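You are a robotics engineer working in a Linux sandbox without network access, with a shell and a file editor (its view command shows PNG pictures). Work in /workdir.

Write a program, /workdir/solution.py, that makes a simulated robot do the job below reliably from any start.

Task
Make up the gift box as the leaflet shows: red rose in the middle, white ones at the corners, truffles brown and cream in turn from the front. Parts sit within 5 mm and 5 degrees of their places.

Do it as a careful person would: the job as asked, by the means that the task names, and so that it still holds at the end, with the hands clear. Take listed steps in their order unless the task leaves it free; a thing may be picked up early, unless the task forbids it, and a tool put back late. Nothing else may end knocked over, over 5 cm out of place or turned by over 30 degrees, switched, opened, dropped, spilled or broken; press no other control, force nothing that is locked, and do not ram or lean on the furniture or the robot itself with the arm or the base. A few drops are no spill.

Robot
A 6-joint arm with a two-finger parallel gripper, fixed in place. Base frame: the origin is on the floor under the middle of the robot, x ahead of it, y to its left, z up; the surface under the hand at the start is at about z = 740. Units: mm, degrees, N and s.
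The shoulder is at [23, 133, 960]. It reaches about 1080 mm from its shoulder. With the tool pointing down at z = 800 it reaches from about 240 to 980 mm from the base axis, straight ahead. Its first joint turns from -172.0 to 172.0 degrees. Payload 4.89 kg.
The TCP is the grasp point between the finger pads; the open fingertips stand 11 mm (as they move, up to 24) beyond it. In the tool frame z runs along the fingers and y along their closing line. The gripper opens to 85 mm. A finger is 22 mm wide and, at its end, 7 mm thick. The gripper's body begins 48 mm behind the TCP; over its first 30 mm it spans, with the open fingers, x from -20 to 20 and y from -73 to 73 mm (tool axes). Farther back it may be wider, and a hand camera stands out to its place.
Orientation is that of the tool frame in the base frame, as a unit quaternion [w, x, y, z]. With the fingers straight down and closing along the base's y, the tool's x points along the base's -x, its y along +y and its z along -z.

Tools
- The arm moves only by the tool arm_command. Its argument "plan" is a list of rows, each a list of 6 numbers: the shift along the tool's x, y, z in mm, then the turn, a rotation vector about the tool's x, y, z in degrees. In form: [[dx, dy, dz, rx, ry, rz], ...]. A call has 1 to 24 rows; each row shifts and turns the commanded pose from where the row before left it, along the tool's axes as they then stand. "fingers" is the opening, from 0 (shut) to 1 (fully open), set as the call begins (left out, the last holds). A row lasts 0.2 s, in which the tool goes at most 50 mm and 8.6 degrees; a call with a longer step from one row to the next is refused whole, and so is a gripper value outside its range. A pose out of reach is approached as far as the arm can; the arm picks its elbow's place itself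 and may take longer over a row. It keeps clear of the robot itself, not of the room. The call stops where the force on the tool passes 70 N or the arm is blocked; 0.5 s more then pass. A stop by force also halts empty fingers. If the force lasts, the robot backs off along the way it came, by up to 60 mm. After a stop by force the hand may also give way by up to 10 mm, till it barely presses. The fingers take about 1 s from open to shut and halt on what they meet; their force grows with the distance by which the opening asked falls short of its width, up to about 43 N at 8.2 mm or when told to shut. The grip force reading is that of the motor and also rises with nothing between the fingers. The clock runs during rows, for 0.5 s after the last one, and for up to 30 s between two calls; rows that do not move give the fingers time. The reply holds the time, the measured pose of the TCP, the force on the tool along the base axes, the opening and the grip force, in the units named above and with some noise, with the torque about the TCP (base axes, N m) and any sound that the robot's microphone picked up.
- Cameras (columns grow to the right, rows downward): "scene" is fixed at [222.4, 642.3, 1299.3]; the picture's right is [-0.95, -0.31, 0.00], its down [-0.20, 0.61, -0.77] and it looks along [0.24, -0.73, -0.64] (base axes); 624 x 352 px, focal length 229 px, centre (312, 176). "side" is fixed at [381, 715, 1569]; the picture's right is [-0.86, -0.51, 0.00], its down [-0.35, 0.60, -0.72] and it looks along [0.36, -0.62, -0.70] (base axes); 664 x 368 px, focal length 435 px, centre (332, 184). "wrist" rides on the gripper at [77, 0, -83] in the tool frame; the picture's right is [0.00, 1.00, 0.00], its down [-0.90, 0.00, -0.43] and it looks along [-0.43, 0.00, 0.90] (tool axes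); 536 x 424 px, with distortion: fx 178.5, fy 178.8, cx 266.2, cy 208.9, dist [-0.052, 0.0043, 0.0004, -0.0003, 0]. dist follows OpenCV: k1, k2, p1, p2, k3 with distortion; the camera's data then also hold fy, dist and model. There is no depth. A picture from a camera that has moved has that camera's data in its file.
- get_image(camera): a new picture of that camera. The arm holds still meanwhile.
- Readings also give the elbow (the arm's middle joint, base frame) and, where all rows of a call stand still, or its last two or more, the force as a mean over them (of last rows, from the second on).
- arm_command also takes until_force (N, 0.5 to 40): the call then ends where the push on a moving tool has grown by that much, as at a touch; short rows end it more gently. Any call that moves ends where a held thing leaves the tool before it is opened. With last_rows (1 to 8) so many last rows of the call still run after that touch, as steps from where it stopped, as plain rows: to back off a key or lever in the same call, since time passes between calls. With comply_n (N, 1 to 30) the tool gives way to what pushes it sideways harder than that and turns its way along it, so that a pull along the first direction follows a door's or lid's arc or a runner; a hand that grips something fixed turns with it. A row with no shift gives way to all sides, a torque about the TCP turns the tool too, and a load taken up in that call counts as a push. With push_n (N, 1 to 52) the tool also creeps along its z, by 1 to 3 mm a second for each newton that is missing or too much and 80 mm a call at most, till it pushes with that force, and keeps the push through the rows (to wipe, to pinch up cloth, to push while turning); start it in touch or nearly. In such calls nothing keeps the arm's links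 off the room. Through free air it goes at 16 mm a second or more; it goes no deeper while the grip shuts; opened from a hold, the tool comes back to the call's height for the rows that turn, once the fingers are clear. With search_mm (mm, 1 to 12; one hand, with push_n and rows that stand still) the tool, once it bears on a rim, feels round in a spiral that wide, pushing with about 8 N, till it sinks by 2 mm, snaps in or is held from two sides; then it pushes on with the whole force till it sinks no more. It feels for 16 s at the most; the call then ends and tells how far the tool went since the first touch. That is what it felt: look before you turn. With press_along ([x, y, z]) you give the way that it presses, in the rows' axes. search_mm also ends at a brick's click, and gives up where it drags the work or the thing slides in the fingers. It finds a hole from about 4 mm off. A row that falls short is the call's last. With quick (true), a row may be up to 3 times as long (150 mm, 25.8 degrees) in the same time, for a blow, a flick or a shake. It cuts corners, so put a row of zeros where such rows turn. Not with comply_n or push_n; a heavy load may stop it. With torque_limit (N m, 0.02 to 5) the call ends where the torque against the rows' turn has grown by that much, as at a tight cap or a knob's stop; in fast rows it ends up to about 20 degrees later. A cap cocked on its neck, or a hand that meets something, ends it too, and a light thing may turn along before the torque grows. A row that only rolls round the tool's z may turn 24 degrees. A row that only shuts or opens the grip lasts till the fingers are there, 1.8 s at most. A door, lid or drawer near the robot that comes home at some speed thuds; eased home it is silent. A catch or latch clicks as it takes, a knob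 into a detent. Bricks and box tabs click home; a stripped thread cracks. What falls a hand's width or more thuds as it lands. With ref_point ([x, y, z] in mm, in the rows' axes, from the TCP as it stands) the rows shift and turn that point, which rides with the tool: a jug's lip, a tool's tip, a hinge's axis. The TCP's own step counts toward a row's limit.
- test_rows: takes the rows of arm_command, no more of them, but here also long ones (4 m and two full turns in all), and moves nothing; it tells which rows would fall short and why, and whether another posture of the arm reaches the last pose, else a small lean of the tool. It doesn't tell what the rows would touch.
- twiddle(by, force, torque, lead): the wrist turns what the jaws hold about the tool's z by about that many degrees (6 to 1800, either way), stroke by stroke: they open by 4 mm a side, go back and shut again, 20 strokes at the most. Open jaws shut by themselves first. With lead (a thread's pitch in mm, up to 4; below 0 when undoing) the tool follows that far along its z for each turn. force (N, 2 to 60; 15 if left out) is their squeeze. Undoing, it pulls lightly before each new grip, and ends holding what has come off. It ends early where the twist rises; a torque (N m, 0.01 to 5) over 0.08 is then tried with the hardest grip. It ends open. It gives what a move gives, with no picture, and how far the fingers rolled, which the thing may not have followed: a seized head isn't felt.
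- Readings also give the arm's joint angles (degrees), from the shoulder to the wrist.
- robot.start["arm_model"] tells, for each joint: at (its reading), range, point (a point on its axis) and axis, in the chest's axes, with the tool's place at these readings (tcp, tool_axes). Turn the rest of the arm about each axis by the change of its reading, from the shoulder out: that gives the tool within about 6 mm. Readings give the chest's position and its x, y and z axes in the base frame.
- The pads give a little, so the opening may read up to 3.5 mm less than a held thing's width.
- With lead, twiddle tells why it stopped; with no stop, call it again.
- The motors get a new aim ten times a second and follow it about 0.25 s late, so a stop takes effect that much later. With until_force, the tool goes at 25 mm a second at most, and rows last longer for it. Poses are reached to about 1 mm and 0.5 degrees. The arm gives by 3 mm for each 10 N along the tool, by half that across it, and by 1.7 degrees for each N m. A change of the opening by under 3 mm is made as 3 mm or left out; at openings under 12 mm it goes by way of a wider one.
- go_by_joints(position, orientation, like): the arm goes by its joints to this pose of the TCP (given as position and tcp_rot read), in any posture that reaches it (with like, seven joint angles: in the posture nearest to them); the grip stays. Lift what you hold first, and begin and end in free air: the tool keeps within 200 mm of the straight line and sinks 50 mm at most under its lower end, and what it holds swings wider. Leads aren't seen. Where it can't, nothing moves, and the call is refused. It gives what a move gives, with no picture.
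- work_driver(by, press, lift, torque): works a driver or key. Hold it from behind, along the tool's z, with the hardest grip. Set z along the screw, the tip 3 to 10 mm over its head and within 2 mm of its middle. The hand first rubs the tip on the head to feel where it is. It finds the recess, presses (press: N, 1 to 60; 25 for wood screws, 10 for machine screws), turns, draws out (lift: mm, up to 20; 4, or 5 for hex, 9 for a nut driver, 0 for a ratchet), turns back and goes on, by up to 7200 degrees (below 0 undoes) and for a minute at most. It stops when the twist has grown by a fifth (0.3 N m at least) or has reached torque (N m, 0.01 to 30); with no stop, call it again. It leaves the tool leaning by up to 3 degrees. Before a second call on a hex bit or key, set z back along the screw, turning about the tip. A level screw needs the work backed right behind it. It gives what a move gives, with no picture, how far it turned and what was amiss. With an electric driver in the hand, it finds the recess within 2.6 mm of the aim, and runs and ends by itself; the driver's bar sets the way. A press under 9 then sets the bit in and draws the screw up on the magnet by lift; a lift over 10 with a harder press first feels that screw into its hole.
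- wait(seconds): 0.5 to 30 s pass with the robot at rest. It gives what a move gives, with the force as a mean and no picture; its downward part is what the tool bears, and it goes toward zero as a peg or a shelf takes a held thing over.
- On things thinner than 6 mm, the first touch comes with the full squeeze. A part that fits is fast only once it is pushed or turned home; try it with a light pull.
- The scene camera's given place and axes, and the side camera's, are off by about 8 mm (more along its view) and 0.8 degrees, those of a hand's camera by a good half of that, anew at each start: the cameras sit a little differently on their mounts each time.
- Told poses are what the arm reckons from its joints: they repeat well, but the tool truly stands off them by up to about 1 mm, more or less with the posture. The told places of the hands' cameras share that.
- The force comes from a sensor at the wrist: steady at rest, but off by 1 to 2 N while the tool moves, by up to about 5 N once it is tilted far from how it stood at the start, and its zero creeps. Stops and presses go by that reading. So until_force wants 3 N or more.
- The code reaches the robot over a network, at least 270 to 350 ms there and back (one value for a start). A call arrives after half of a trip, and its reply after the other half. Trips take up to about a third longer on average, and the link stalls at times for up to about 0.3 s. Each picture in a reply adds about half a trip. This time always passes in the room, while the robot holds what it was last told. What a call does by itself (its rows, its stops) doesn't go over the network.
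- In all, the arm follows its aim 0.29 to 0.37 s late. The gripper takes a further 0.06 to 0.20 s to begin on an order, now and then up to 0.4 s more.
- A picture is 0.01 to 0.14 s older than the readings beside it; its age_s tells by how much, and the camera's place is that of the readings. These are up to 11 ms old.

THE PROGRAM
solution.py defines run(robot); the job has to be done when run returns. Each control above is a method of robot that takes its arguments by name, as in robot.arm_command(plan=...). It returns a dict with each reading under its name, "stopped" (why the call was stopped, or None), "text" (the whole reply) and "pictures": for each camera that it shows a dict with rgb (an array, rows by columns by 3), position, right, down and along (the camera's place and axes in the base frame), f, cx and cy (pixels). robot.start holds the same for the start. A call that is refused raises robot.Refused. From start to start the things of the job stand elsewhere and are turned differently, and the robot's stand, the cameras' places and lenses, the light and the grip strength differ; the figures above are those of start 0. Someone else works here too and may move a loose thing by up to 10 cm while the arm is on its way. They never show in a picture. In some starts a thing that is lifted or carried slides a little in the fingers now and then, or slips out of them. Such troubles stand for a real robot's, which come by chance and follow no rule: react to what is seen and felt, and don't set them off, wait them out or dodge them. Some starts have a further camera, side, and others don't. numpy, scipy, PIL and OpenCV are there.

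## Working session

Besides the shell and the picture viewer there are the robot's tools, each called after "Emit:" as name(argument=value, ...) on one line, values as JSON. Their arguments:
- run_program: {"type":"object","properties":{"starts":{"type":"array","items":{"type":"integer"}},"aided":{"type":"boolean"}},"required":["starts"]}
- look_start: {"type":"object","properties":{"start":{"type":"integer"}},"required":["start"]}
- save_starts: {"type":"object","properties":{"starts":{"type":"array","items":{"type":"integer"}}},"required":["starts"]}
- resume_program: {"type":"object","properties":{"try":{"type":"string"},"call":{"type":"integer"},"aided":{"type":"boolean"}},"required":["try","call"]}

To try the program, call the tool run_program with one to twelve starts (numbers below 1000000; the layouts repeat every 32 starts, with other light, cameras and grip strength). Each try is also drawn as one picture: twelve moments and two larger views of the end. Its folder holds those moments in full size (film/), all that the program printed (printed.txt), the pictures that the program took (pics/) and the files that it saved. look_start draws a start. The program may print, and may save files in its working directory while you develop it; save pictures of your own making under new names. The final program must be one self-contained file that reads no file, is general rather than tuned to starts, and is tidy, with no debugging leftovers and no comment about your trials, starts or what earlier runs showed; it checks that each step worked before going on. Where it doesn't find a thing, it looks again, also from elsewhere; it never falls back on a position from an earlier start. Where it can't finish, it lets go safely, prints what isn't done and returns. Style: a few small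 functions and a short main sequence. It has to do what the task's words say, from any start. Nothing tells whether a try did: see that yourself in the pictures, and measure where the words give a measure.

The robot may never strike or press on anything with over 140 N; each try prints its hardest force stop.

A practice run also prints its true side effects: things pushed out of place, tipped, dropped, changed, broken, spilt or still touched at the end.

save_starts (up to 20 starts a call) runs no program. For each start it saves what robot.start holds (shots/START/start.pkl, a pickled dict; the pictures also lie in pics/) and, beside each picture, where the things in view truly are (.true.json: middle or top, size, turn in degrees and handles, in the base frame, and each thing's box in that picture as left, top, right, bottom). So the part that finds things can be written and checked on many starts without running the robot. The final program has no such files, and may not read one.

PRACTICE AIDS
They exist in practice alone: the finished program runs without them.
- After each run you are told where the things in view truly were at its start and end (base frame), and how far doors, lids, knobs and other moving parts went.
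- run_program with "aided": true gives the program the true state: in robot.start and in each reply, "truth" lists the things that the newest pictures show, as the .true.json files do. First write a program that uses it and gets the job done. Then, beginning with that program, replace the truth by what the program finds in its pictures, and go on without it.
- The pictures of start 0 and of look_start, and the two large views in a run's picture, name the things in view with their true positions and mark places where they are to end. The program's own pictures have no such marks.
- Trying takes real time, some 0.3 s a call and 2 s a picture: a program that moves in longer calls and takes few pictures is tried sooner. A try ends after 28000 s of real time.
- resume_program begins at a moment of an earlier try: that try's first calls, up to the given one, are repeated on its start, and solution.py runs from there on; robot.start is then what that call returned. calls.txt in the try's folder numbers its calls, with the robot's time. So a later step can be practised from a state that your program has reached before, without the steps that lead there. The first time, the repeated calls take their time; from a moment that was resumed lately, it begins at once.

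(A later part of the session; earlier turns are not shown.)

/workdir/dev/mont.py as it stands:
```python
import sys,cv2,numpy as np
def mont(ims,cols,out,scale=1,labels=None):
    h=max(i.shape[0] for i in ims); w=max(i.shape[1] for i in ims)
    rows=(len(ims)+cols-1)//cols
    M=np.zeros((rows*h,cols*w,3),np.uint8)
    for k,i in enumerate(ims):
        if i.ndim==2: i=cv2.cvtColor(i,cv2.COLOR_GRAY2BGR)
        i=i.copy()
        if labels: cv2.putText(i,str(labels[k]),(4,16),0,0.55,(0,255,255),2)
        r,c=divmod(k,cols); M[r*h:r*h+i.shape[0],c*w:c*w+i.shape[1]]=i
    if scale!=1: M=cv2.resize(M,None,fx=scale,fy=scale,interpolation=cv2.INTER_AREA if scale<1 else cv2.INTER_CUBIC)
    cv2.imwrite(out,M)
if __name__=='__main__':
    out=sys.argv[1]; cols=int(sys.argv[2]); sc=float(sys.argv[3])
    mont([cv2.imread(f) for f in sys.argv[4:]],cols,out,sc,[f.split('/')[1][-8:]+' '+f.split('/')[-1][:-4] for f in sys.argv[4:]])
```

View /workdir/tmp/a.png

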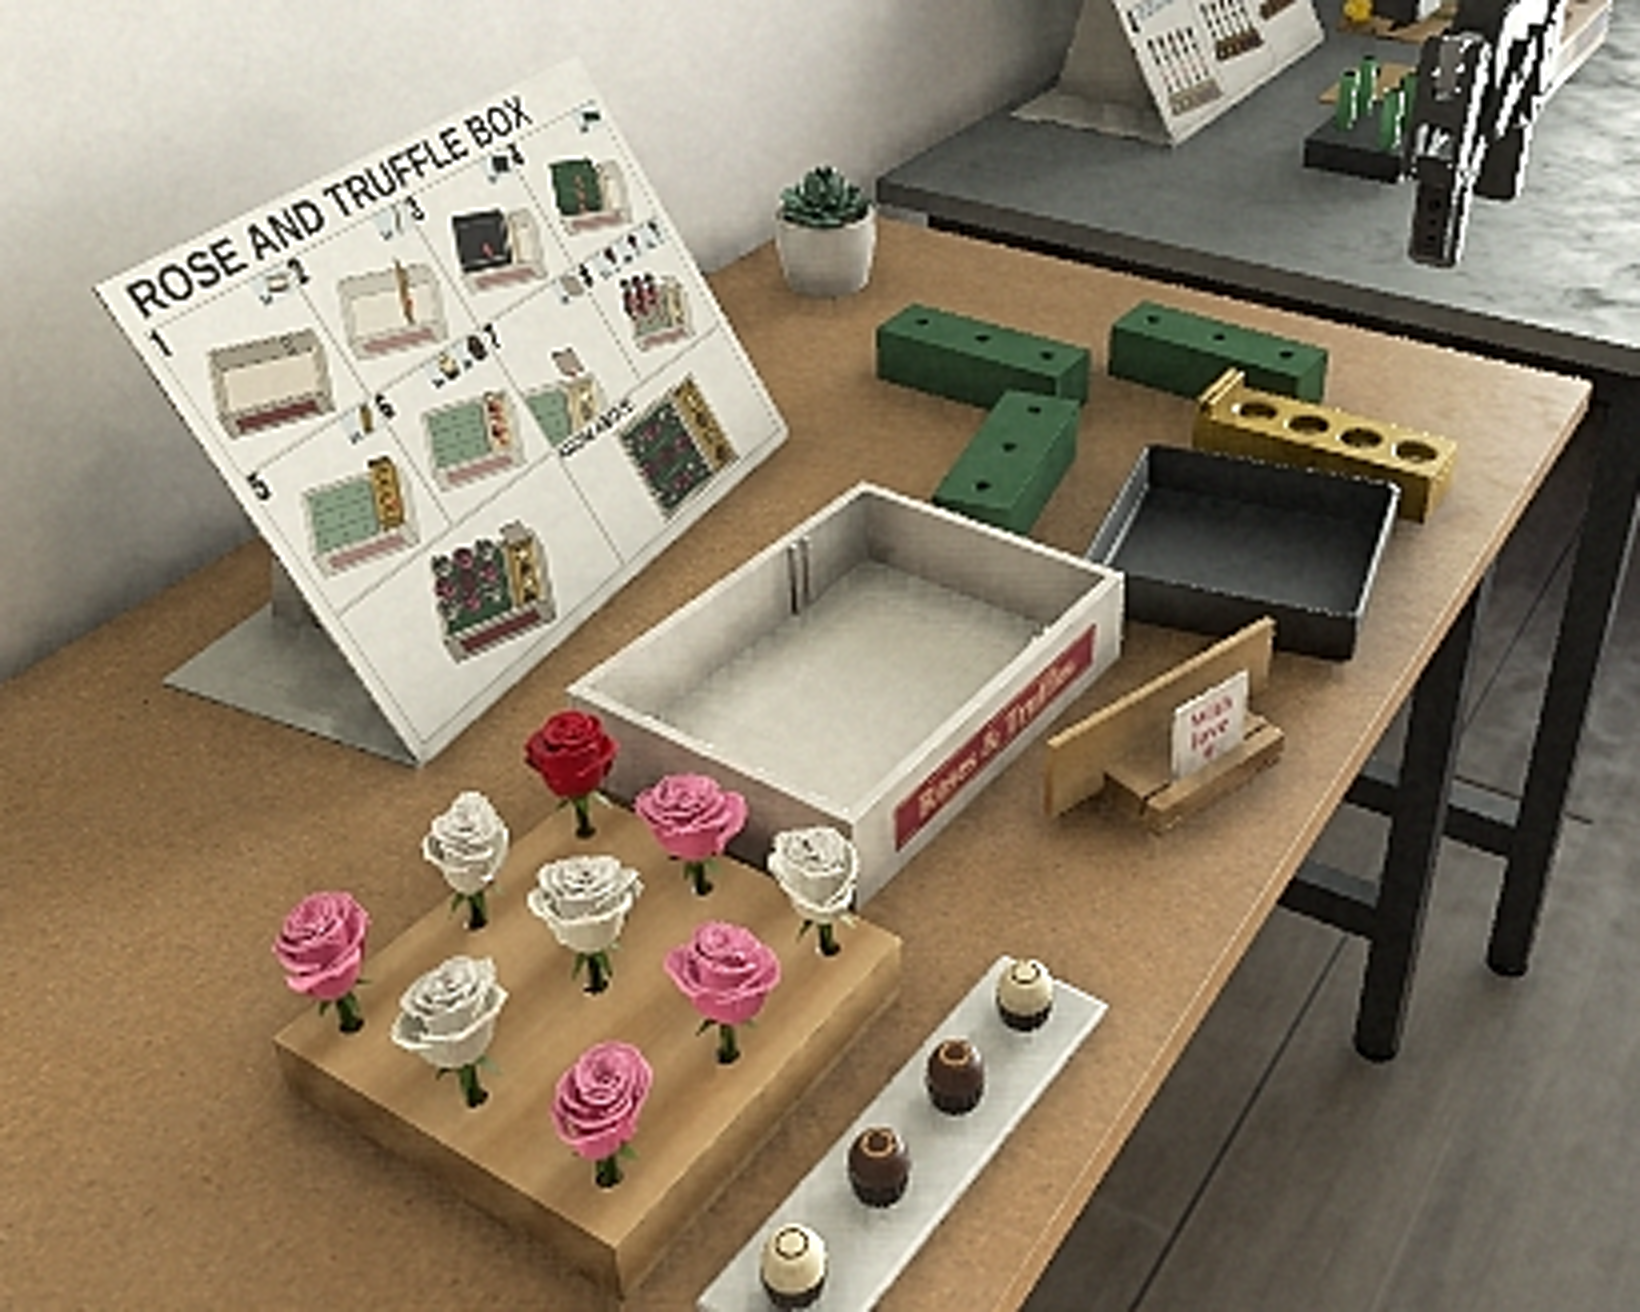

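```bash
cd /workdir; cat > dev/geo.py <<'E'
import numpy as np, cv2, json, pickle
def load(path):
    c=json.load(open(path[:-4]+'.json')); c={k:(np.array(v) if isinstance(v,list) else v) for k,v in c.items()}
    c['rgb']=cv2.imread(path)[...,::-1].copy(); return c
def axes(c): return np.array([c['right'],c['down'],c['along']],float)
def K(c): return np.array([[c['f'],0,c['cx']],[0,c.get('fy',c['f']),c['cy']],[0,0,1.]])
def ray(c,uv):
    uv=np.array(uv,float).reshape(-1,1,2)
    n=cv2.undistortPointsIter(uv,K(c),np.array(c.get('dist',np.zeros(5)),float),None,None,(3,50,1e-8)).reshape(-1,2)
    d=np.c_[n,np.ones(len(n))]@axes(c); return d/np.linalg.norm(d,axis=1)[:,None]
def onz(c,uv,z):
    d=ray(c,uv); p=np.array(c['position']); return p+d*((z-p[2])/d[:,2])[:,None]
def proj(c,P):
    q=(np.array(P,float)-c['position'])@axes(c).T
    x,y=q[...,0]/q[...,2],q[...,1]/q[...,2]
    k1,k2,p1,p2,k3=c.get('dist',np.zeros(5)); r=x*x+y*y; s=1+k1*r+k2*r*r+k3*r**3
    xd=x*s+2*p1*x*y+p2*(r+2*x*x); yd=y*s+p1*(r+2*y*y)+2*p2*x*y
    return np.stack([c['f']*xd+c['cx'],c.get('fy',c['f'])*yd+c['cy']],-1)
def tri(obs):
    A=np.zeros((3,3));b=np.zeros(3)
    for c,uv in obs:
        d=ray(c,uv)[0]; M=np.eye(3)-np.outer(d,d); A+=M; b+=M@c['position']
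    return np.linalg.solve(A,b)
def ortho(c,centre,z,size,res=1.0,yaw=0):
    """top view: up = +x (turned by yaw), left = +y"""
    w,h=size; u,v=np.meshgrid((np.arange(int(w/res))-w/res/2+.5)*res,(np.arange(int(h/res))-h/res/2+.5)*res)
    a=np.radians(yaw); X=-v;Y=-u
    P=np.stack([centre[0]+X*np.cos(a)-Y*np.sin(a),centre[1]+X*np.sin(a)+Y*np.cos(a),np.full_like(u,z)],-1)
    uv=proj(c,P).astype(np.float32)
    return cv2.remap(c['rgb'],uv[...,0],uv[...,1],cv2.INTER_CUBIC)
E
python3 - <<'E'
import sys; sys.path.insert(0,'/workdir/dev')
from geo import *
import cv2
for s in [0]:
    c=load(f'/workdir/shots/{s}/pics/000_side.png')
    print(onz(c,[[222,227],[306,141]],740))
    d=load(f'/workdir/shots/{s}/pics/000_scene.png')
    cv2.imwrite('/workdir/tmp/a.png',cv2.resize(np.vstack([c['rgb'][:352,:400],d['rgb'][:352,:400]])[...,::-1],None,fx=2.5,fy=2.5,interpolation=cv2.INTER_CUBIC))
import json
for s in range(16,32):
    d=pickle.load(open(f'/workdir/shots/{s}/start.pkl','rb'))
    print(s,d['position'],list(d['pictures']))
    seen={}
    for c in ['scene','side','wrist']:
        try: t=json.load(open(f'/workdir/shots/{s}/pics/000_{c}.true.json'))
        except: continue
        for th in t['things']: seen[(th['name'],tuple(th['centre']))]=th
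    print('   ',[(th['name'][:9],int(th['centre'][0]),int(th['centre'][1]),int(th['yaw'])) for k,th in sorted(seen.items()) if 'rose' not in k[0]])
E
```

```text
[[ 972.16775644  247.34695152  740.        ]
 [ 977.77719752 -146.37979997  740.        ]]
16 [561.1, 6.2, 1078.9] ['scene', 'wrist', 'side']
    [('foam bar', 809, -261, -12), ('foam bar', 846, -549, -177), ('foam bar', 935, -369, -166), ('plastic l', 580, -346, -91), ('plywood d', 541, -46, -6), ('truffle i', 649, -574, -25), ('wooden gi', 707, -40, -92)]
17 [493.8, -173.7, 1000.4] ['scene', 'wrist', 'side']
    [('foam bar', 794, -138, 0), ('foam bar', 856, -244, -3), ('foam bar', 900, -318, 0), ('plastic l', 600, -270, -8), ('plywood d', 552, 17, -11), ('truffle i', 736, -457, 87), ('wooden gi', 746, 62, -88)]
18 [500.2, 252.1, 990.4] ['scene', 'wrist', 'side']
    [('foam bar', 800, -345, 0), ('foam bar', 815, -267, -3), ('foam bar', 889, -501, 113), ('plastic l', 579, -359, -2), ('plywood d', 546, -91, 2), ('truffle i', 653, -582, 145), ('wooden gi', 705, -51, -83)]
19 [509.8, -99.6, 1071.7] ['scene', 'wrist', 'side']
    [('foam bar', 811, -481, 28), ('foam bar', 871, -317, 8), ('foam bar', 874, -207, -9), ('plastic l', 647, -233, -90), ('plywood d', 598, -46, -11), ('truffle i', 633, -464, -27), ('wooden gi', 754, 36, -95)]
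20 [574.9, 238.9, 1055.7] ['scene', 'wrist', 'side']
    [('foam bar', 738, -496, 6), ('foam bar', 872, -248, 76), ('foam bar', 894, -446, 101), ('plastic l', 706, -247, -82), ('plywood d', 654, 13, 9), ('truffle i', 676, -414, -91), ('wooden gi', 819, 3, -88)]
21 [299.9, -387.9, 994.0] ['scene', 'wrist', 'side']
    [('foam bar', 327, -666, 141), ('foam bar', 536, -728, -154), ('foam bar', 558, -513, -45), ('plastic l', 393, -416, -136), ('plywood d', 523, -212, -48), ('truffle i', 287, -501, -133), ('wooden gi', 639, -303, -135)]
22 [401.8, -176.7, 995.9] ['scene', 'wrist', 'side']
    [('foam bar', 850, -143, 2), ('foam bar', 863, -235, 6), ('foam bar', 943, -391, -146), ('plastic l', 650, -257, -95), ('plywood d', 621, 83, -35), ('truffle i', 720, -462, -1), ('wooden gi', 796, 65, -91)]
23 [460.0, 426.2, 1079.8] ['scene', 'wrist', 'side']
    [('foam bar', 838, -408, 79), ('foam bar', 844, -143, -4), ('foam bar', 882, -268, -9), ('plastic l', 656, -210, -88), ('plywood d', 645, -17, 7), ('truffle i', 659, -366, -79), ('wooden gi', 797, 65, -85)]
24 [293.4, -436.0, 1088.1] ['scene', 'wrist', 'side']
    [('foam bar', -66, -729, -131), ('foam bar', 72, -844, 88), ('foam bar', 124, -657, -89), ('plastic l', 89, -474, 180), ('plywood d', 285, -401, -71), ('truffle i', -131, -504, -3), ('wooden gi', 342, -592, -175)]
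25 [605.8, -62.4, 1055.2] ['scene', 'wrist', 'side']
    [('foam bar', 773, -524, 12), ('foam bar', 895, -284, 29), ('foam bar', 921, -411, 7), ('plastic l', 681, -266, -86), ('plywood d', 641, -40, 1), ('truffle i', 715, -428, -86), ('wooden gi', 818, -7, -100)]
26 [568.2, -226.0, 1019.4] ['scene', 'wrist', 'side']
    [('foam bar', 836, -292, 4), ('foam bar', 883, -542, 180), ('foam bar', 948, -382, 11), ('plastic l', 645, -346, -95), ('plywood d', 604, -109, -8), ('truffle i', 662, -583, 170), ('wooden gi', 799, -85, -103)]
27 [284.1, -505.3, 1056.9] ['scene', 'wrist', 'side']
    [('foam bar', 357, -790, 100), ('foam bar', 500, -726, 114), ('foam bar', 537, -586, -50), ('plastic l', 320, -496, -70), ('plywood d', 531, -251, -33), ('truffle i', 126, -669, 79), ('wooden gi', 608, -380, -136)]
28 [375.4, -246.6, 1069.5] ['scene', 'wrist', 'side']
    [('foam bar', 919, -338, 3), ('foam bar', 926, -243, 13), ('foam bar', 965, -425, -4), ('plastic l', 700, -327, 180), ('plywood d', 658, -47, -12), ('truffle i', 774, -573, 79), ('wooden gi', 838, -34, -93)]
29 [462.3, -117.5, 1040.0] ['scene', 'wrist', 'side']
    [('foam bar', 847, -437, 0), ('foam bar', 1005, -234, 4), ('foam bar', 1016, -434, -120), ('plastic l', 705, -273, -82), ('plywood d', 651, -28, -9), ('truffle i', 677, -490, -8), ('wooden gi', 826, -19, -89)]
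30 [571.7, -224.1, 1095.9] ['scene', 'wrist', 'side']
    [('foam bar', 484, -774, -169), ('foam bar', 568, -647, 122), ('foam bar', 596, -495, -50), ('plastic l', 397, -421, -134), ('plywood d', 501, -239, -69), ('truffle i', 216, -568, -40), ('wooden gi', 684, -297, -135)]
31 [431.7, -219.0, 1054.6] ['scene', 'wrist', 'side']
    [('foam bar', 870, -364, 30), ('foam bar', 879, -101, 8), ('foam bar', 913, -187, 4), ('plastic l', 653, -156, -92), ('plywood d', 602, 38, -12), ('truffle i', 645, -364, -23), ('wooden gi', 755, 115, -87)]
```

View /workdir/tmp/a.png

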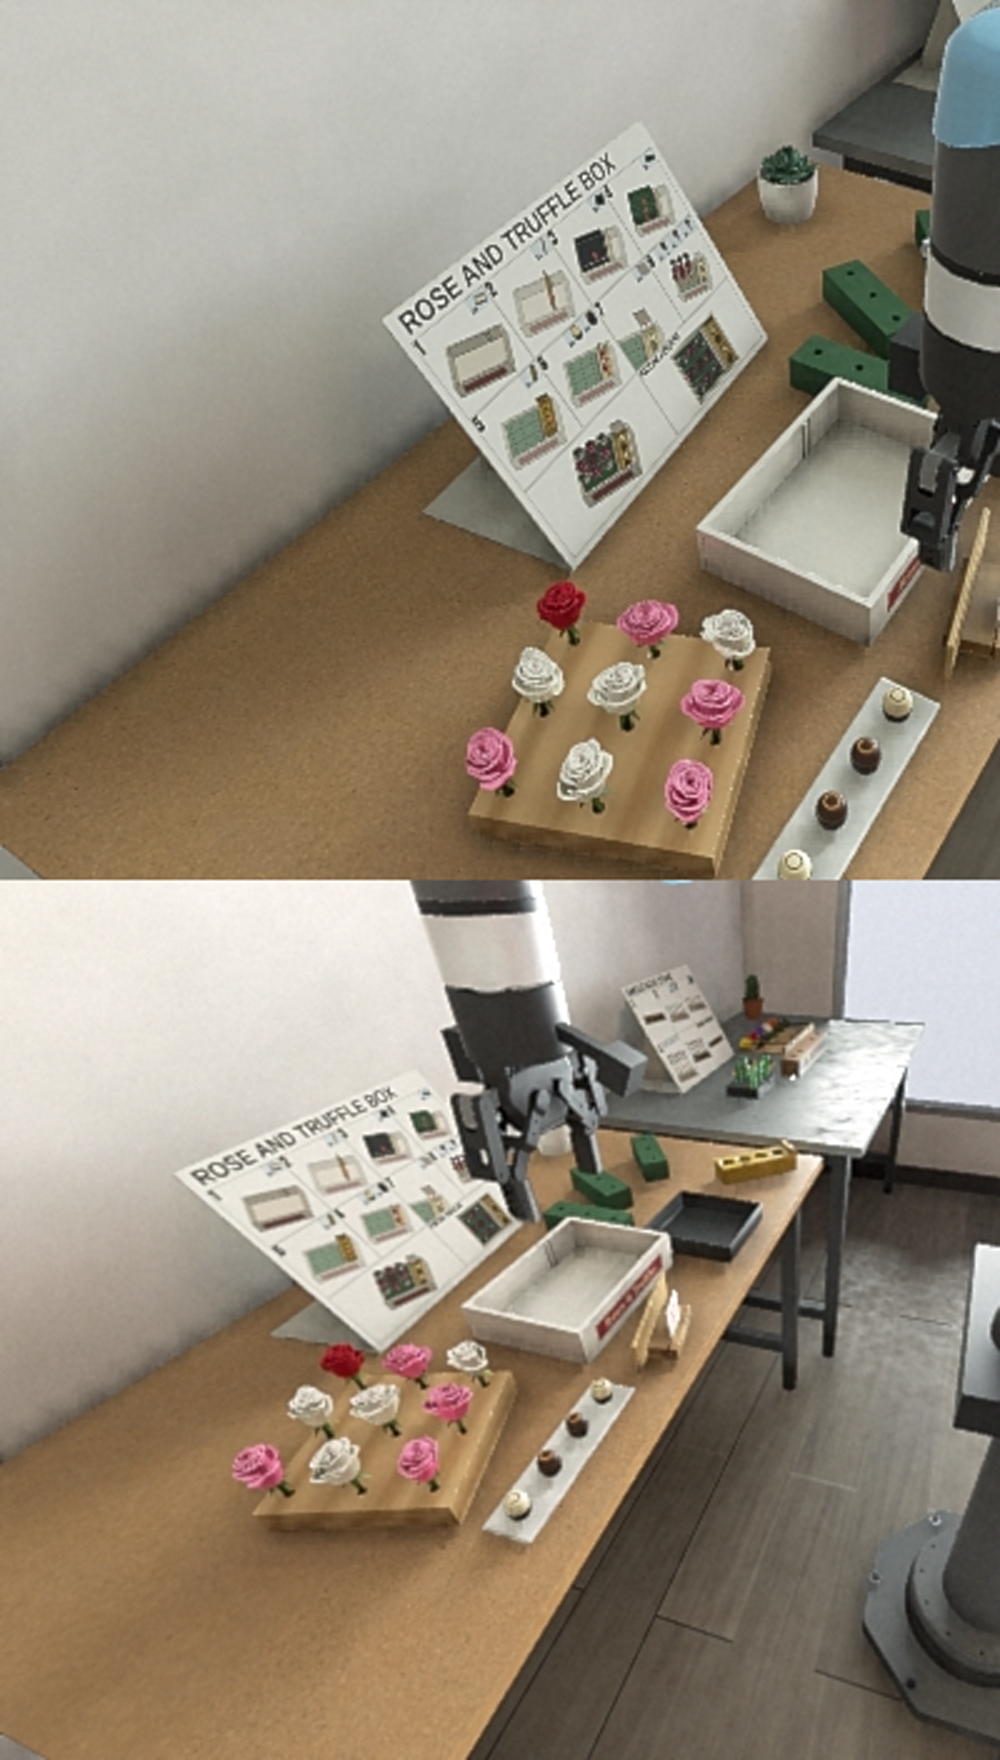

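```bash
cd /workdir; python3 - <<'E'
import sys; sys.path.insert(0,'/workdir/dev')
from geo import *
c=load('/workdir/shots/0/pics/000_side.png');d=load('/workdir/shots/0/pics/000_scene.png')
for a,b in [((383,316),(175,1173)),((640,122),(415,1070)),((572,568),(378,1350)),((768,340),(517,1218))]:
    print(tri([(c,np.array(a)/2.5),(d,(np.array(b)-[0,880])/2.5)]))
E
python3 dev/mont.py tmp/m.png 3 1 $(for i in 21 24 27 30 20 22; do echo shots/$i/pics/000_side.png; done; for i in 21 24 27 30 20 22; do echo shots/$i/pics/000_scene.png; done)
```

```text
[1106.03077716  253.46688661  998.76526609]
[1124.4416599  -138.27864412 1005.60471301]
[954.42267667 244.05226801 743.71628591]
[953.92001644 -97.73368167 785.76516038]
```

View /workdir/tmp/m.png

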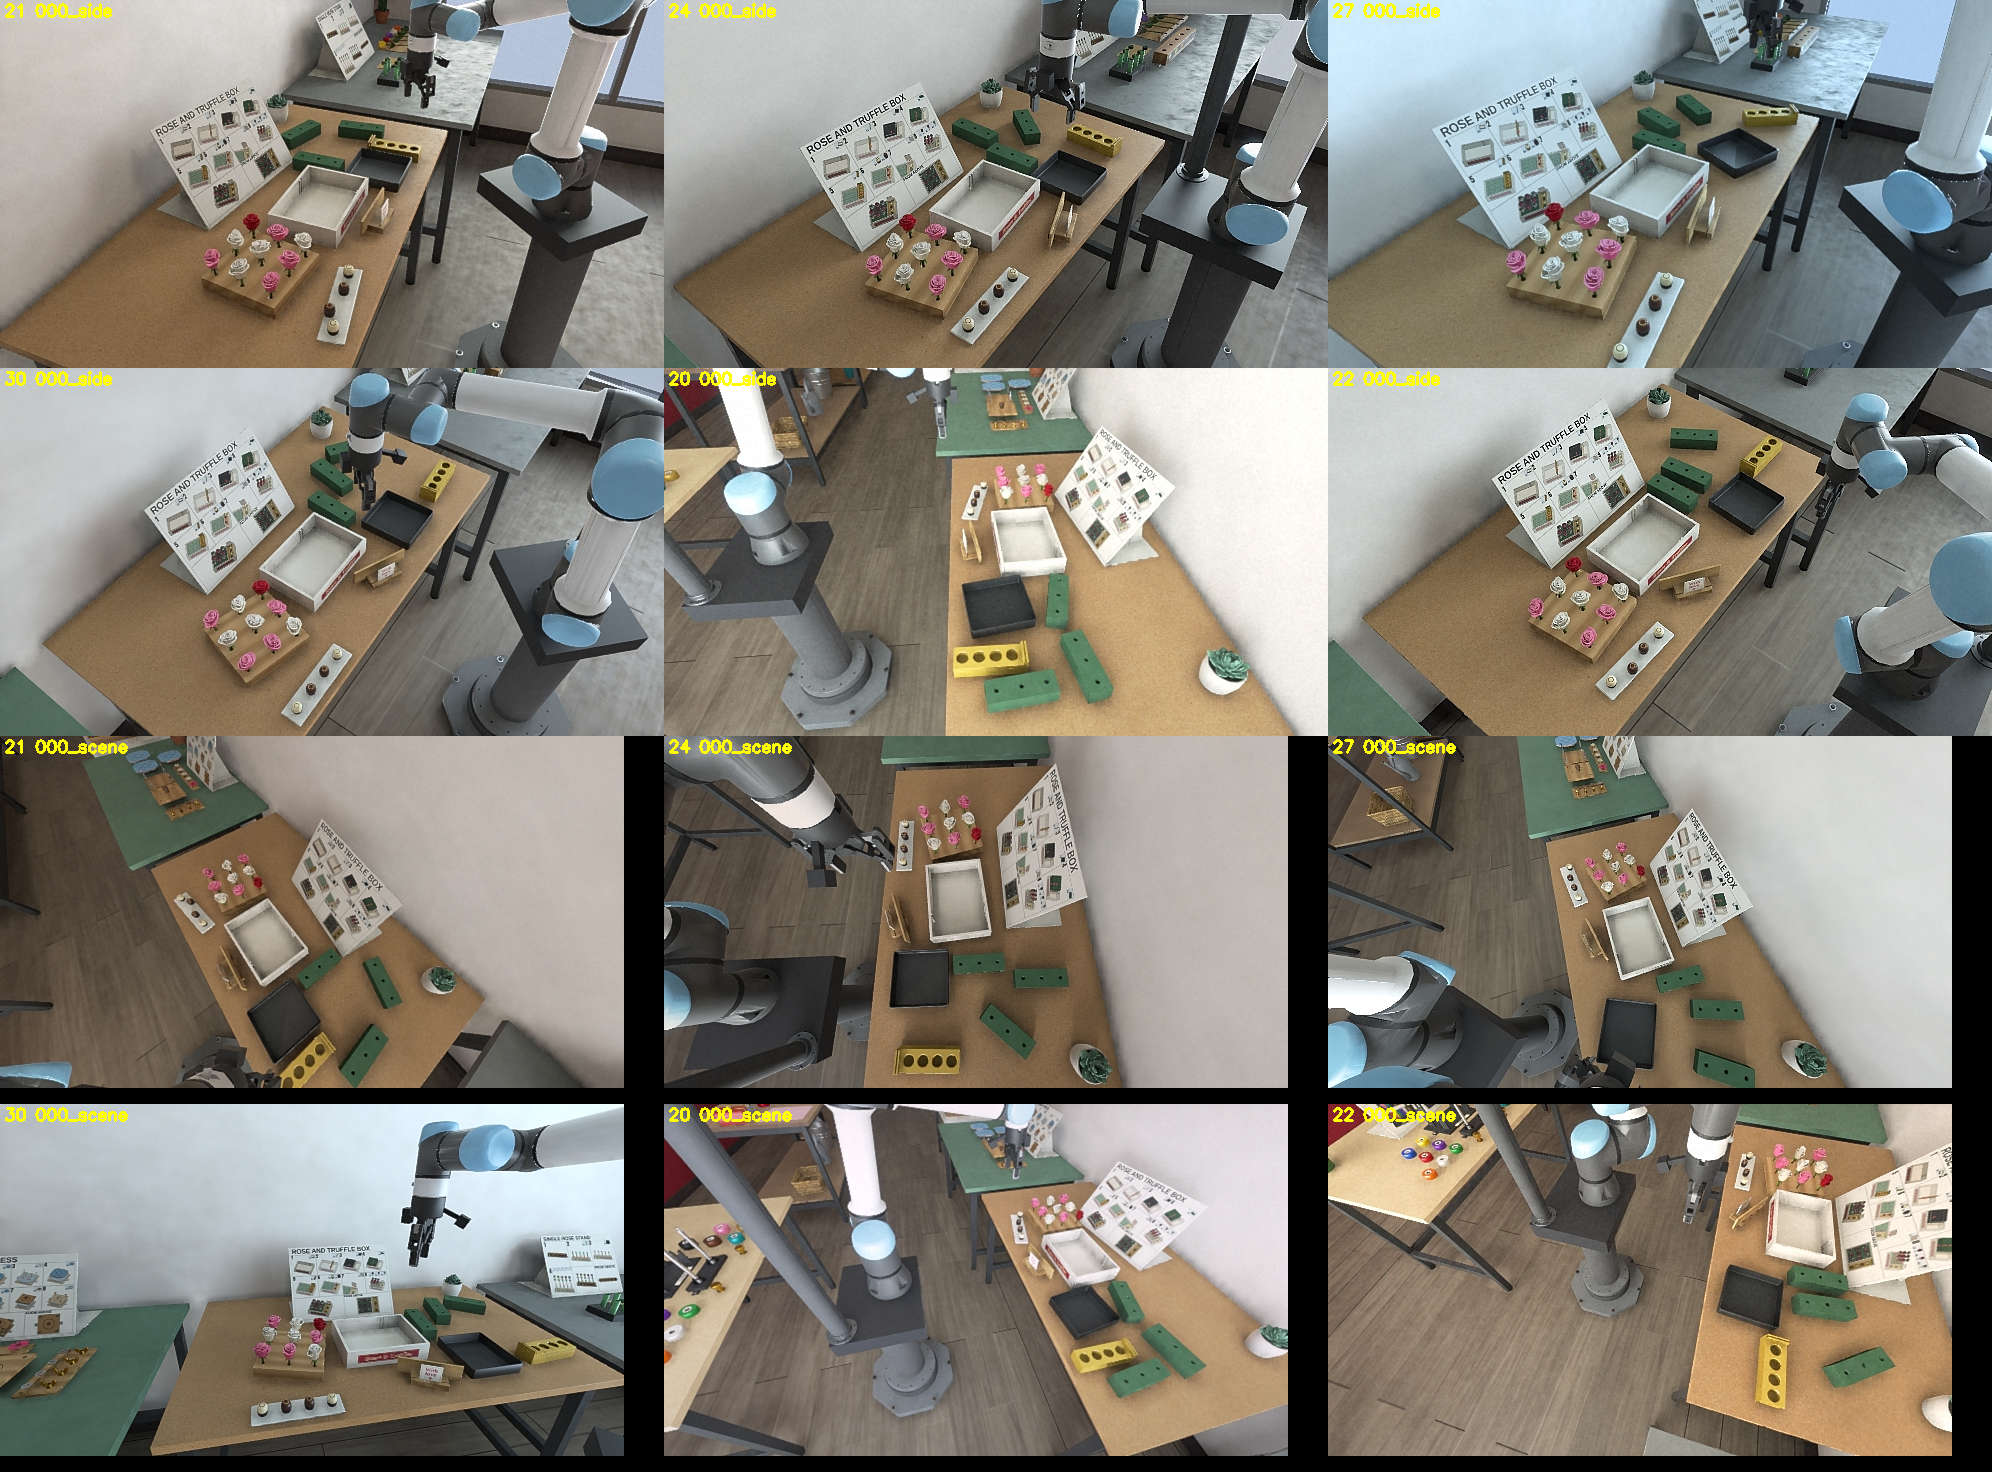

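```bash
cd /workdir; cat > dev/base.py <<'E'
import numpy as np, cv2, pickle, json
from scipy.spatial.transform import Rotation as Rot
def Rq(q): return Rot.from_quat([q[1],q[2],q[3],q[0]]).as_matrix()
def Rz(a): return Rot.from_euler('z',a,degrees=True).as_matrix()
def Ry(a): return Rot.from_euler('y',a,degrees=True).as_matrix()
def Rx(a): return Rot.from_euler('x',a,degrees=True).as_matrix()
DOWN=np.diag([-1.,1,-1])
def down(yaw=0,tilt=0,roll=0): return Rz(yaw)@Ry(-tilt)@Rx(roll)@DOWN
CAM=np.array([77,0,-83.])
class Arm:
    def __init__(s,robot):
        s.r=robot; s.take(robot.start)
    def take(s,rep):
        s.rep=rep; s.p=np.array(rep['position'],float); s.R=Rq(rep['tcp_rot']); return rep
    def rows(s,p0,R0,p,R,step=45,turn=8):
        rv=Rot.from_matrix(R0.T@R).as_rotvec(degrees=True)
        n=max(1,int(np.ceil(max(np.linalg.norm(p-p0)/step,np.linalg.norm(rv)/turn))))
        out=[];Rc=R0
        for i in range(n):
            out.append([*(Rc.T@(p-p0)/n),*(rv/n)]); Rc=Rc@Rot.from_rotvec(rv/n,degrees=True).as_matrix()
        return [[float(x) for x in r] for r in out]
    def go(s,p,R=None,step=45,turn=8,**kw):
        p=np.array(p,float); R=s.R if R is None else R
        rows=s.rows(s.p,s.R,p,R,step,turn)
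        while rows:
            s.take(s.r.arm_command(plan=rows[:24],**kw)); rows=rows[24:]
            if s.rep['stopped']: break
        e=Rot.from_matrix(s.R.T@R).magnitude()*57.3
        print('go',p.round(1),'err',(s.p-p).round(1),round(e,2),'F',s.rep['wrist_force'],'gap',s.rep['finger_gap'],s.rep['grasp_force'],'stop',s.rep['stopped'],'t',s.rep['time'],list(s.rep.get('pictures',{})))
        return s.rep
    def grip(s,gap,n=4,**kw):
        s.take(s.r.arm_command(plan=[[0.]*6]*n,fingers=float(gap/85),**kw))
        print('grip',gap,'->',s.rep['finger_gap'],s.rep['grasp_force'],'F',s.rep['wrist_force'],s.p,s.rep['stopped'],'t',s.rep['time'])
        return s.rep
    def pic(s,c='wrist'):
        return s.r.get_image(camera=c)['pictures'][c]
    def cam_at(s,c,R):
        return s.go(np.array(c,float)-R@CAM,R)
E
cat dev/base.py > solution.py; cat >> solution.py <<'E'
def run(robot):
    a=Arm(robot)
    print(robot.start.get('truth'))
    r=a.go([600,100,1100],down()); print(r['text']); print(r.keys())
    n=np.array([-.866,0,.5]); R=down(0,34.5)
    def L(y,t): return np.array([965,y,740])+t*np.array([150,0,260])
    a.cam_at(L(50,.5)+n*300,R); a.pic()
    for t in (.6,.25):
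        for y in ((190,100,10,-80) if t>.5 else (-60,40,140)):
            a.cam_at(L(y,t)+n*175,R); a.pic()
    a.go([700,50,1000],down())
    for p in ([757,39,900],[757,39,830],[757,-20,830],[603,87,880],[560,87,830],[640,-205,880],[640,-478,880],[640,-478,825],[849,-140,880],[849,-140,830]):
        a.go(p,down()); a.pic()
    a.go([700,0,950]); 
    for p in ([785,369,950],[785,369,880],[686,414,880],[600,330,900],[600,330,810]):
        a.go(p,down()); a.pic()
    a.go([600,330,950])
E
```

```text
(no output)
```

Emit:
run_program(starts=[0], aided=true)

```text
start 0: the program ran to its end; ended at 61 s after 50 calls; force stops 0; side effects: none; picture: runs/004_start0/film.png
truly, at the start (base frame, mm): wooden gift box middle [757.0, 39.0, 770.0], turned -90.0 degrees; plywood divider middle [603.0, 87.0, 771.0], turned 14.0 degrees; plastic liner middle [646.0, -205.0, 758.0], turned -91.0 degrees; foam bar middle [849.0, -140.0, 762.0], turned -1.0 degrees; foam bar middle [906.0, -274.0, 762.0], turned -30.0 degrees; foam bar middle [881.0, -438.0, 762.0], turned -51.0 degrees; short rose middle [760.0, 441.0, 795.0], turned -70.0 degrees; short rose middle [831.0, 469.0, 795.0], turned -30.0 degrees; short rose middle [740.0, 274.0, 795.0], turned 10.0 degrees; short rose middle [810.0, 300.0, 795.0], turned 50.0 degrees; short rose middle [884.0, 324.0, 795.0], turned 90.0 degrees; short rose middle [686.0, 414.0, 795.0], turned 130.0 degrees; short rose middle [855.0, 395.0, 795.0], turned 170.0 degrees; short rose middle [714.0, 343.0, 795.0], turned -150.0 degrees; short rose middle [785.0, 369.0, 795.0], turned -110.0 degrees; truffle insert middle [640.0, -478.0, 765.0], turned 133.0 degrees
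truly, at the end (base frame, mm): wooden gift box middle [757.0, 39.0, 770.0], turned -90.0 degrees; plywood divider middle [603.0, 87.0, 771.0], turned 14.0 degrees; plastic liner middle [646.0, -205.0, 758.0], turned -91.0 degrees; foam bar middle [849.0, -140.0, 762.0], turned -1.0 degrees; foam bar middle [906.0, -274.0, 762.0], turned -30.0 degrees; foam bar middle [881.0, -438.0, 762.0], turned -51.0 degrees; short rose middle [760.0, 441.0, 795.0], turned -70.0 degrees; short rose middle [831.0, 469.0, 795.0], turned -30.0 degrees; short rose middle [740.0, 274.0, 795.0], turned 10.0 degrees; short rose middle [810.0, 300.0, 795.0], turned 50.0 degrees; short rose middle [884.0, 324.0, 795.0], turned 90.0 degrees; short rose middle [686.0, 414.0, 795.0], turned 130.0 degrees; short rose middle [855.0, 395.0, 795.0], turned 170.0 degrees; short rose middle [714.0, 343.0, 795.0], turned -150.0 degrees; short rose middle [785.0, 369.0, 795.0], turned -110.0 degrees; truffle insert middle [640.0, -478.0, 765.0], turned 133.0 degrees
t 4.2 []
go [1013.9  190.   958.7] err [ 0.4 -0.2  1.9] 0.13 F [-1.7, -2.7, 0.3] gap 85.2 0.1 stop None t 6.7 []
go [1013.9  100.   958.7] err [ 0.6 -0.5 -1.1] 0.32 F [-1.7, -1.8, 0.2] gap 85.2 0.0 stop None t 8.7 []
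go [1013.9   10.   958.7] err [0.1 0.  0.4] 0.25 F [-1.3, -2.6, 0.7] gap 85.2 0.0 stop None t 10.6 []
go [1013.9  -80.   958.7] err [ 0.5 -0.2 -0.3] 0.4 F [-1.5, -2.2, 0.7] gap 85.2 0.1 stop None t 12.7 []
go [961.4 -60.  867.7] err [0.1 1.  0.3] 0.26 F [-1.8, -2.2, 0.3] gap 85.2 0.0 stop None t 14.8 []
go [961.4  40.  867.7] err [-0.  -0.5 -0. ] 0.26 F [-1.7, -1.6, 0.3] gap 85.2 0.0 stop None t 16.9 []
go [961.4 140.  867.7] err [-0.6  0.   0.7] 0.46 F [-1.9, -1.2, 0.7] gap 85.2 0.1 stop None t 18.9 []
go [ 700.   50. 1000.] err [ 0.1 -0.8 -1. ] 0.82 F [0.0, 0.2, -0.2] gap 85.2 0.0 stop None t 21.8 []
go [757.  39. 900.] err [-0.9  0.2 -0.8] 0.7 F [-0.6, -0.1, 0.0] gap 85.2 0.1 stop None t 23.4 []
go [757.  39. 830.] err [0.4 0.2 0.3] 0.26 F [0.1, 0.3, 0.4] gap 85.2 0.0 stop None t 25.2 []
go [757. -20. 830.] err [ 0.1 -0.5  0. ] 0.54 F [0.3, 0.3, -0.2] gap 85.2 0.1 stop None t 27.1 []
go [603.  87. 880.] err [-0.4  0.3  0.8] 0.16 F [-0.2, 0.3, 0.1] gap 85.2 0.0 stop None t 29.6 []
go [560.  87. 830.] err [ 0.  -0.5  0.5] 0.47 F [0.2, 0.3, -0.2] gap 85.2 0.0 stop None t 31.6 []
go [ 640. -205.  880.] err [-1.8 -0.4 -1.8] 0.49 F [0.0, 0.0, 0.1] gap 85.2 0.1 stop None t 34.4 []
go [ 640. -478.  880.] err [-0.1  0.5  1. ] 0.41 F [0.1, 0.3, -0.2] gap 85.2 0.2 stop None t 37.3 []
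go [ 640. -478.  825.] err [-0.2 -0.4 -0.3] 0.16 F [-0.3, 0.0, -0.5] gap 85.2 0.0 stop None t 39.2 []
go [ 849. -140.  880.] err [ 0.9  0.  -1.4] 0.26 F [-0.4, -0.3, -0.3] gap 85.2 0.1 stop None t 42.6 []
go [ 849. -140.  830.] err [ 0.3 -0.9  0.7] 0.16 F [-0.1, 0.4, 0.4] gap 85.2 0.0 stop None t 44.5 []
go [700.   0. 950.] err [ 0.   0.1 -1.1] 0.26 F [0.1, 0.7, -0.2] gap 85.2 0.1 stop None t 47.1 []
go [785. 369. 950.] err [1.3 0.2 1.3] 0.2 F [-0.2, 0.6, 0.1] gap 85.2 0.1 stop None t 49.9 []
go [785. 369. 880.] err [-0.2 -0.6  0.7] 0.2 F [-0.2, 0.4, -0.1] gap 85.2 0.0 stop None t 51.8 []
go [686. 414. 880.] err [-0.8  0.5 -0.2] 0.2 F [0.2, 0.3, 0.0] gap 85.2 0.0 stop None t 53.9 []
go [600. 330. 900.] err [ 0.6 -0.9  0.1] 0.16 F [-0.4, 0.6, 0.2] gap 85.2 0.0 stop None t 56.0 []
go [600. 330. 810.] err [-0.3  0.5 -0.2] 0.53 F [0.0, 0.2, -0.1] gap 85.2 0.0 stop None t 58.1 []
go [600. 330. 950.] err [ 0.  -0.3  0.4] 0.16 F [-0.4, 0.3, 0.0] gap 85.2 0.0 stop None t 60.4 []
```

```bash
cd /workdir; ls runs/004_start0 runs/004_start0/pics | head -100; head -c 3500 runs/004_start0/printed.txt; cat runs/004_start0/calls.txt | head -8
```

```text
runs/004_start0:
calls.txt
film
film.png
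pics
printed.txt
solution.py

runs/004_start0/pics:
000_scene.json
000_scene.png
000_side.json
000_side.png
000_wrist.json
000_wrist.png
003_wrist.json
003_wrist.png
006_wrist.json
006_wrist.png
008_wrist.json
008_wrist.png
010_wrist.json
010_wrist.png
013_wrist.json
013_wrist.png
015_wrist.json
015_wrist.png
017_wrist.json
017_wrist.png
020_wrist.json
020_wrist.png
023_wrist.json
023_wrist.png
026_wrist.json
026_wrist.png
028_wrist.json
028_wrist.png
030_wrist.json
030_wrist.png
033_wrist.json
033_wrist.png
035_wrist.json
035_wrist.png
038_wrist.json
038_wrist.png
040_wrist.json
040_wrist.png
043_wrist.json
043_wrist.png
045_wrist.json
045_wrist.png
049_wrist.json
049_wrist.png
051_wrist.json
051_wrist.png
053_wrist.json
053_wrist.png
056_wrist.json
056_wrist.png
058_wrist.json
058_wrist.png
[{'name': 'wooden gift box', 'centre': [757.0, 39.0, 770.0], 'size': [268.0, 194.0, 60.0], 'yaw': -90.0, 'tilt': 0, 'foot_top_z': [740.0, 800.0]}, {'name': 'plywood divider', 'centre': [603.0, 87.0, 771.0], 'size': [6.0, 175.0, 50.0], 'yaw': 14.0, 'tilt': 0, 'foot_top_z': [746.0, 796.0]}, {'name': 'plastic liner', 'centre': [646.0, -205.0, 758.0], 'size': [168.0, 174.0, 36.0], 'yaw': -91.0, 'tilt': 0, 'foot_top_z': [740.0, 776.0]}, {'name': 'foam bar', 'centre': [849.0, -140.0, 762.0], 'size': [159.0, 54.0, 44.0], 'yaw': -1.0, 'tilt': 0, 'foot_top_z': [740.0, 784.0]}, {'name': 'foam bar', 'centre': [906.0, -274.0, 762.0], 'size': [159.0, 54.0, 44.0], 'yaw': -30.0, 'tilt': 0, 'foot_top_z': [740.0, 784.0]}, {'name': 'foam bar', 'centre': [881.0, -438.0, 762.0], 'size': [159.0, 54.0, 44.0], 'yaw': -51.0, 'tilt': 0, 'foot_top_z': [740.0, 784.0]}, {'name': 'short rose', 'centre': [760.0, 441.0, 795.0], 'size': [50.0, 38.0, 98.0], 'yaw': -70.0, 'tilt': 2, 'foot_top_z': [745.0, 845.0]}, {'name':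 'short rose', 'centre': [831.0, 469.0, 795.0], 'size': [52.0, 37.0, 98.0], 'yaw': -30.0, 'tilt': 2, 'foot_top_z': [745.0, 845.0]}, {'name': 'short rose', 'centre': [740.0, 274.0, 795.0], 'size': [50.0, 38.0, 98.0], 'yaw': 10.0, 'tilt': 3, 'foot_top_z': [745.0, 845.0]}, {'name': 'short rose', 'centre': [810.0, 300.0, 795.0], 'size': [52.0, 37.0, 98.0], 'yaw': 50.0, 'tilt': 2, 'foot_top_z': [745.0, 845.0]}, {'name': 'short rose', 'centre': [884.0, 324.0, 795.0], 'size': [47.0, 37.0, 97.0], 'yaw': 90.0, 'tilt': 3, 'foot_top_z': [745.0, 844.0]}, {'name': 'short rose', 'centre': [686.0, 414.0, 795.0], 'size': [52.0, 37.0, 98.0], 'yaw': 130.0, 'tilt': 2, 'foot_top_z': [745.0, 845.0]}, {'name': 'short rose', 'centre': [855.0, 395.0, 795.0], 'size': [50.0, 38.0, 98.0], 'yaw': 170.0, 'tilt': 3, 'foot_top_z': [745.0, 845.0]}, {'name': 'short rose', 'centre': [714.0, 343.0, 795.0], 'size': [52.0, 37.0, 98.0], 'yaw': -150.0, 'tilt': 2, 'foot_top_z': [745.0, 845.0]}, {'name': 'short rose', 'centre': [785.0, 369.0, 795.0], 'size': [50.0, 38.0, 98.0], 'yaw': -110.0, 'tilt': 2, 'foot_top_z': [745.0, 845.0]}, {'name': 'truffle insert', 'centre': [640.0, -478.0, 765.0], 'size': [57.0, 174.0, 50.0], 'yaw': 133.0, 'tilt': 0, 'foot_top_z': [740.0, 790.0]}]
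go [ 600.  100. 1100.] err [ 0.  -0.8  0.3] 0.2 F [0.0, 0.2, -0.5] gap 85.2 0.0 stop None t 1.8 []
time: 1.8
position: [600.0, 99.2, 1100.3]
tcp_rot: [0.001, -0.001, 1.0, 0.001]
wrist_force: [0.0, 0.2, -0.5]
moment: [-0.03, 0.02, 0.0]
finger_gap: 85.2
grasp_force: 0.0
joint angles: [-3.8, 5.7, 0.0, 90.2, 96.0, 89.9, -3.9]
elbow: [101.7, 4.1, 1383.0]
joints allow a turn about the tool's z of: [170.0, -170.0]
chest position: [0.1, -0.0, 960.1]
chest axes: [[1.0, -0.0001, 0.0], [0.0001, 1.0, 0.0], [0.0, 0.0, 1.0]]
dict_keys(['stopped', 'text', 'time', 'position', 'tcp_rot', 'wrist_force', 'moment', 'finger_gap', 'grasp_force', 'joint angles', 'elbow', "joints allow a turn about the tool's z of", 'chest position', 'chest axes', 'truth', 'pictures'])
go [890.7  50.  995.2] err [-0.6  0.  -0.7] 0.59 F [-1.6, -2.2, 0.6] gap 85.2 0.1 stop None t 4.2 []
go [1013.9  190.   958.7] err [ 0.4 -0.2  1.9] 0.13 F [-1.7, -2.7, 0.3] gap 85.2 0.1 stop None t 6.7 []
go [1013.9  100.   958.7] err [ 0.6 -0.5 -1.1] 0.32 F [-1.7, -1.8, 0.2] gap 85.2 0.0 stop None t 8.7 []
go [1013.9   10.   958.7] err [0.1 0.  0.4] 0.25 F [-1.3, -2.6, 0.7] gap 85.2 0.0 stop None t 10.6 []
go [1013.9  -80.   958.7] err [ 0.5 -0.2 -0.3] 0.4 F [-1.5, -2.2, 0.7] ga1 1.8 s arm_command
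2 4.2 s arm_command
3 4.5 s get_image
4 6.7 s arm_command
5 7.0 s get_image
6 8.7 s arm_command
7 9.1 s get_image
8 10.6 s arm_command
```

```bash
cd /workdir; python3 - <<'E'
import sys; sys.path.insert(0,'/workdir/dev')
from geo import *
import glob
fs=sorted(glob.glob('runs/004_start0/pics/0*_wrist.png'))
ims=[]
from mont import mont
for f in fs[2:6]:
    ims.append(cv2.resize(cv2.imread(f)[20:260,110:430],None,fx=3,fy=3,interpolation=cv2.INTER_LANCZOS4))
mont(ims,2,'tmp/a.png')
ims=[]
for f in [fs[1]]+fs[6:9]:
    ims.append(cv2.resize(cv2.imread(f)[60:300,110:430],None,fx=3,fy=3,interpolation=cv2.INTER_LANCZOS4))
mont(ims,2,'tmp/b.png')
E
```

```text
(no output)
```

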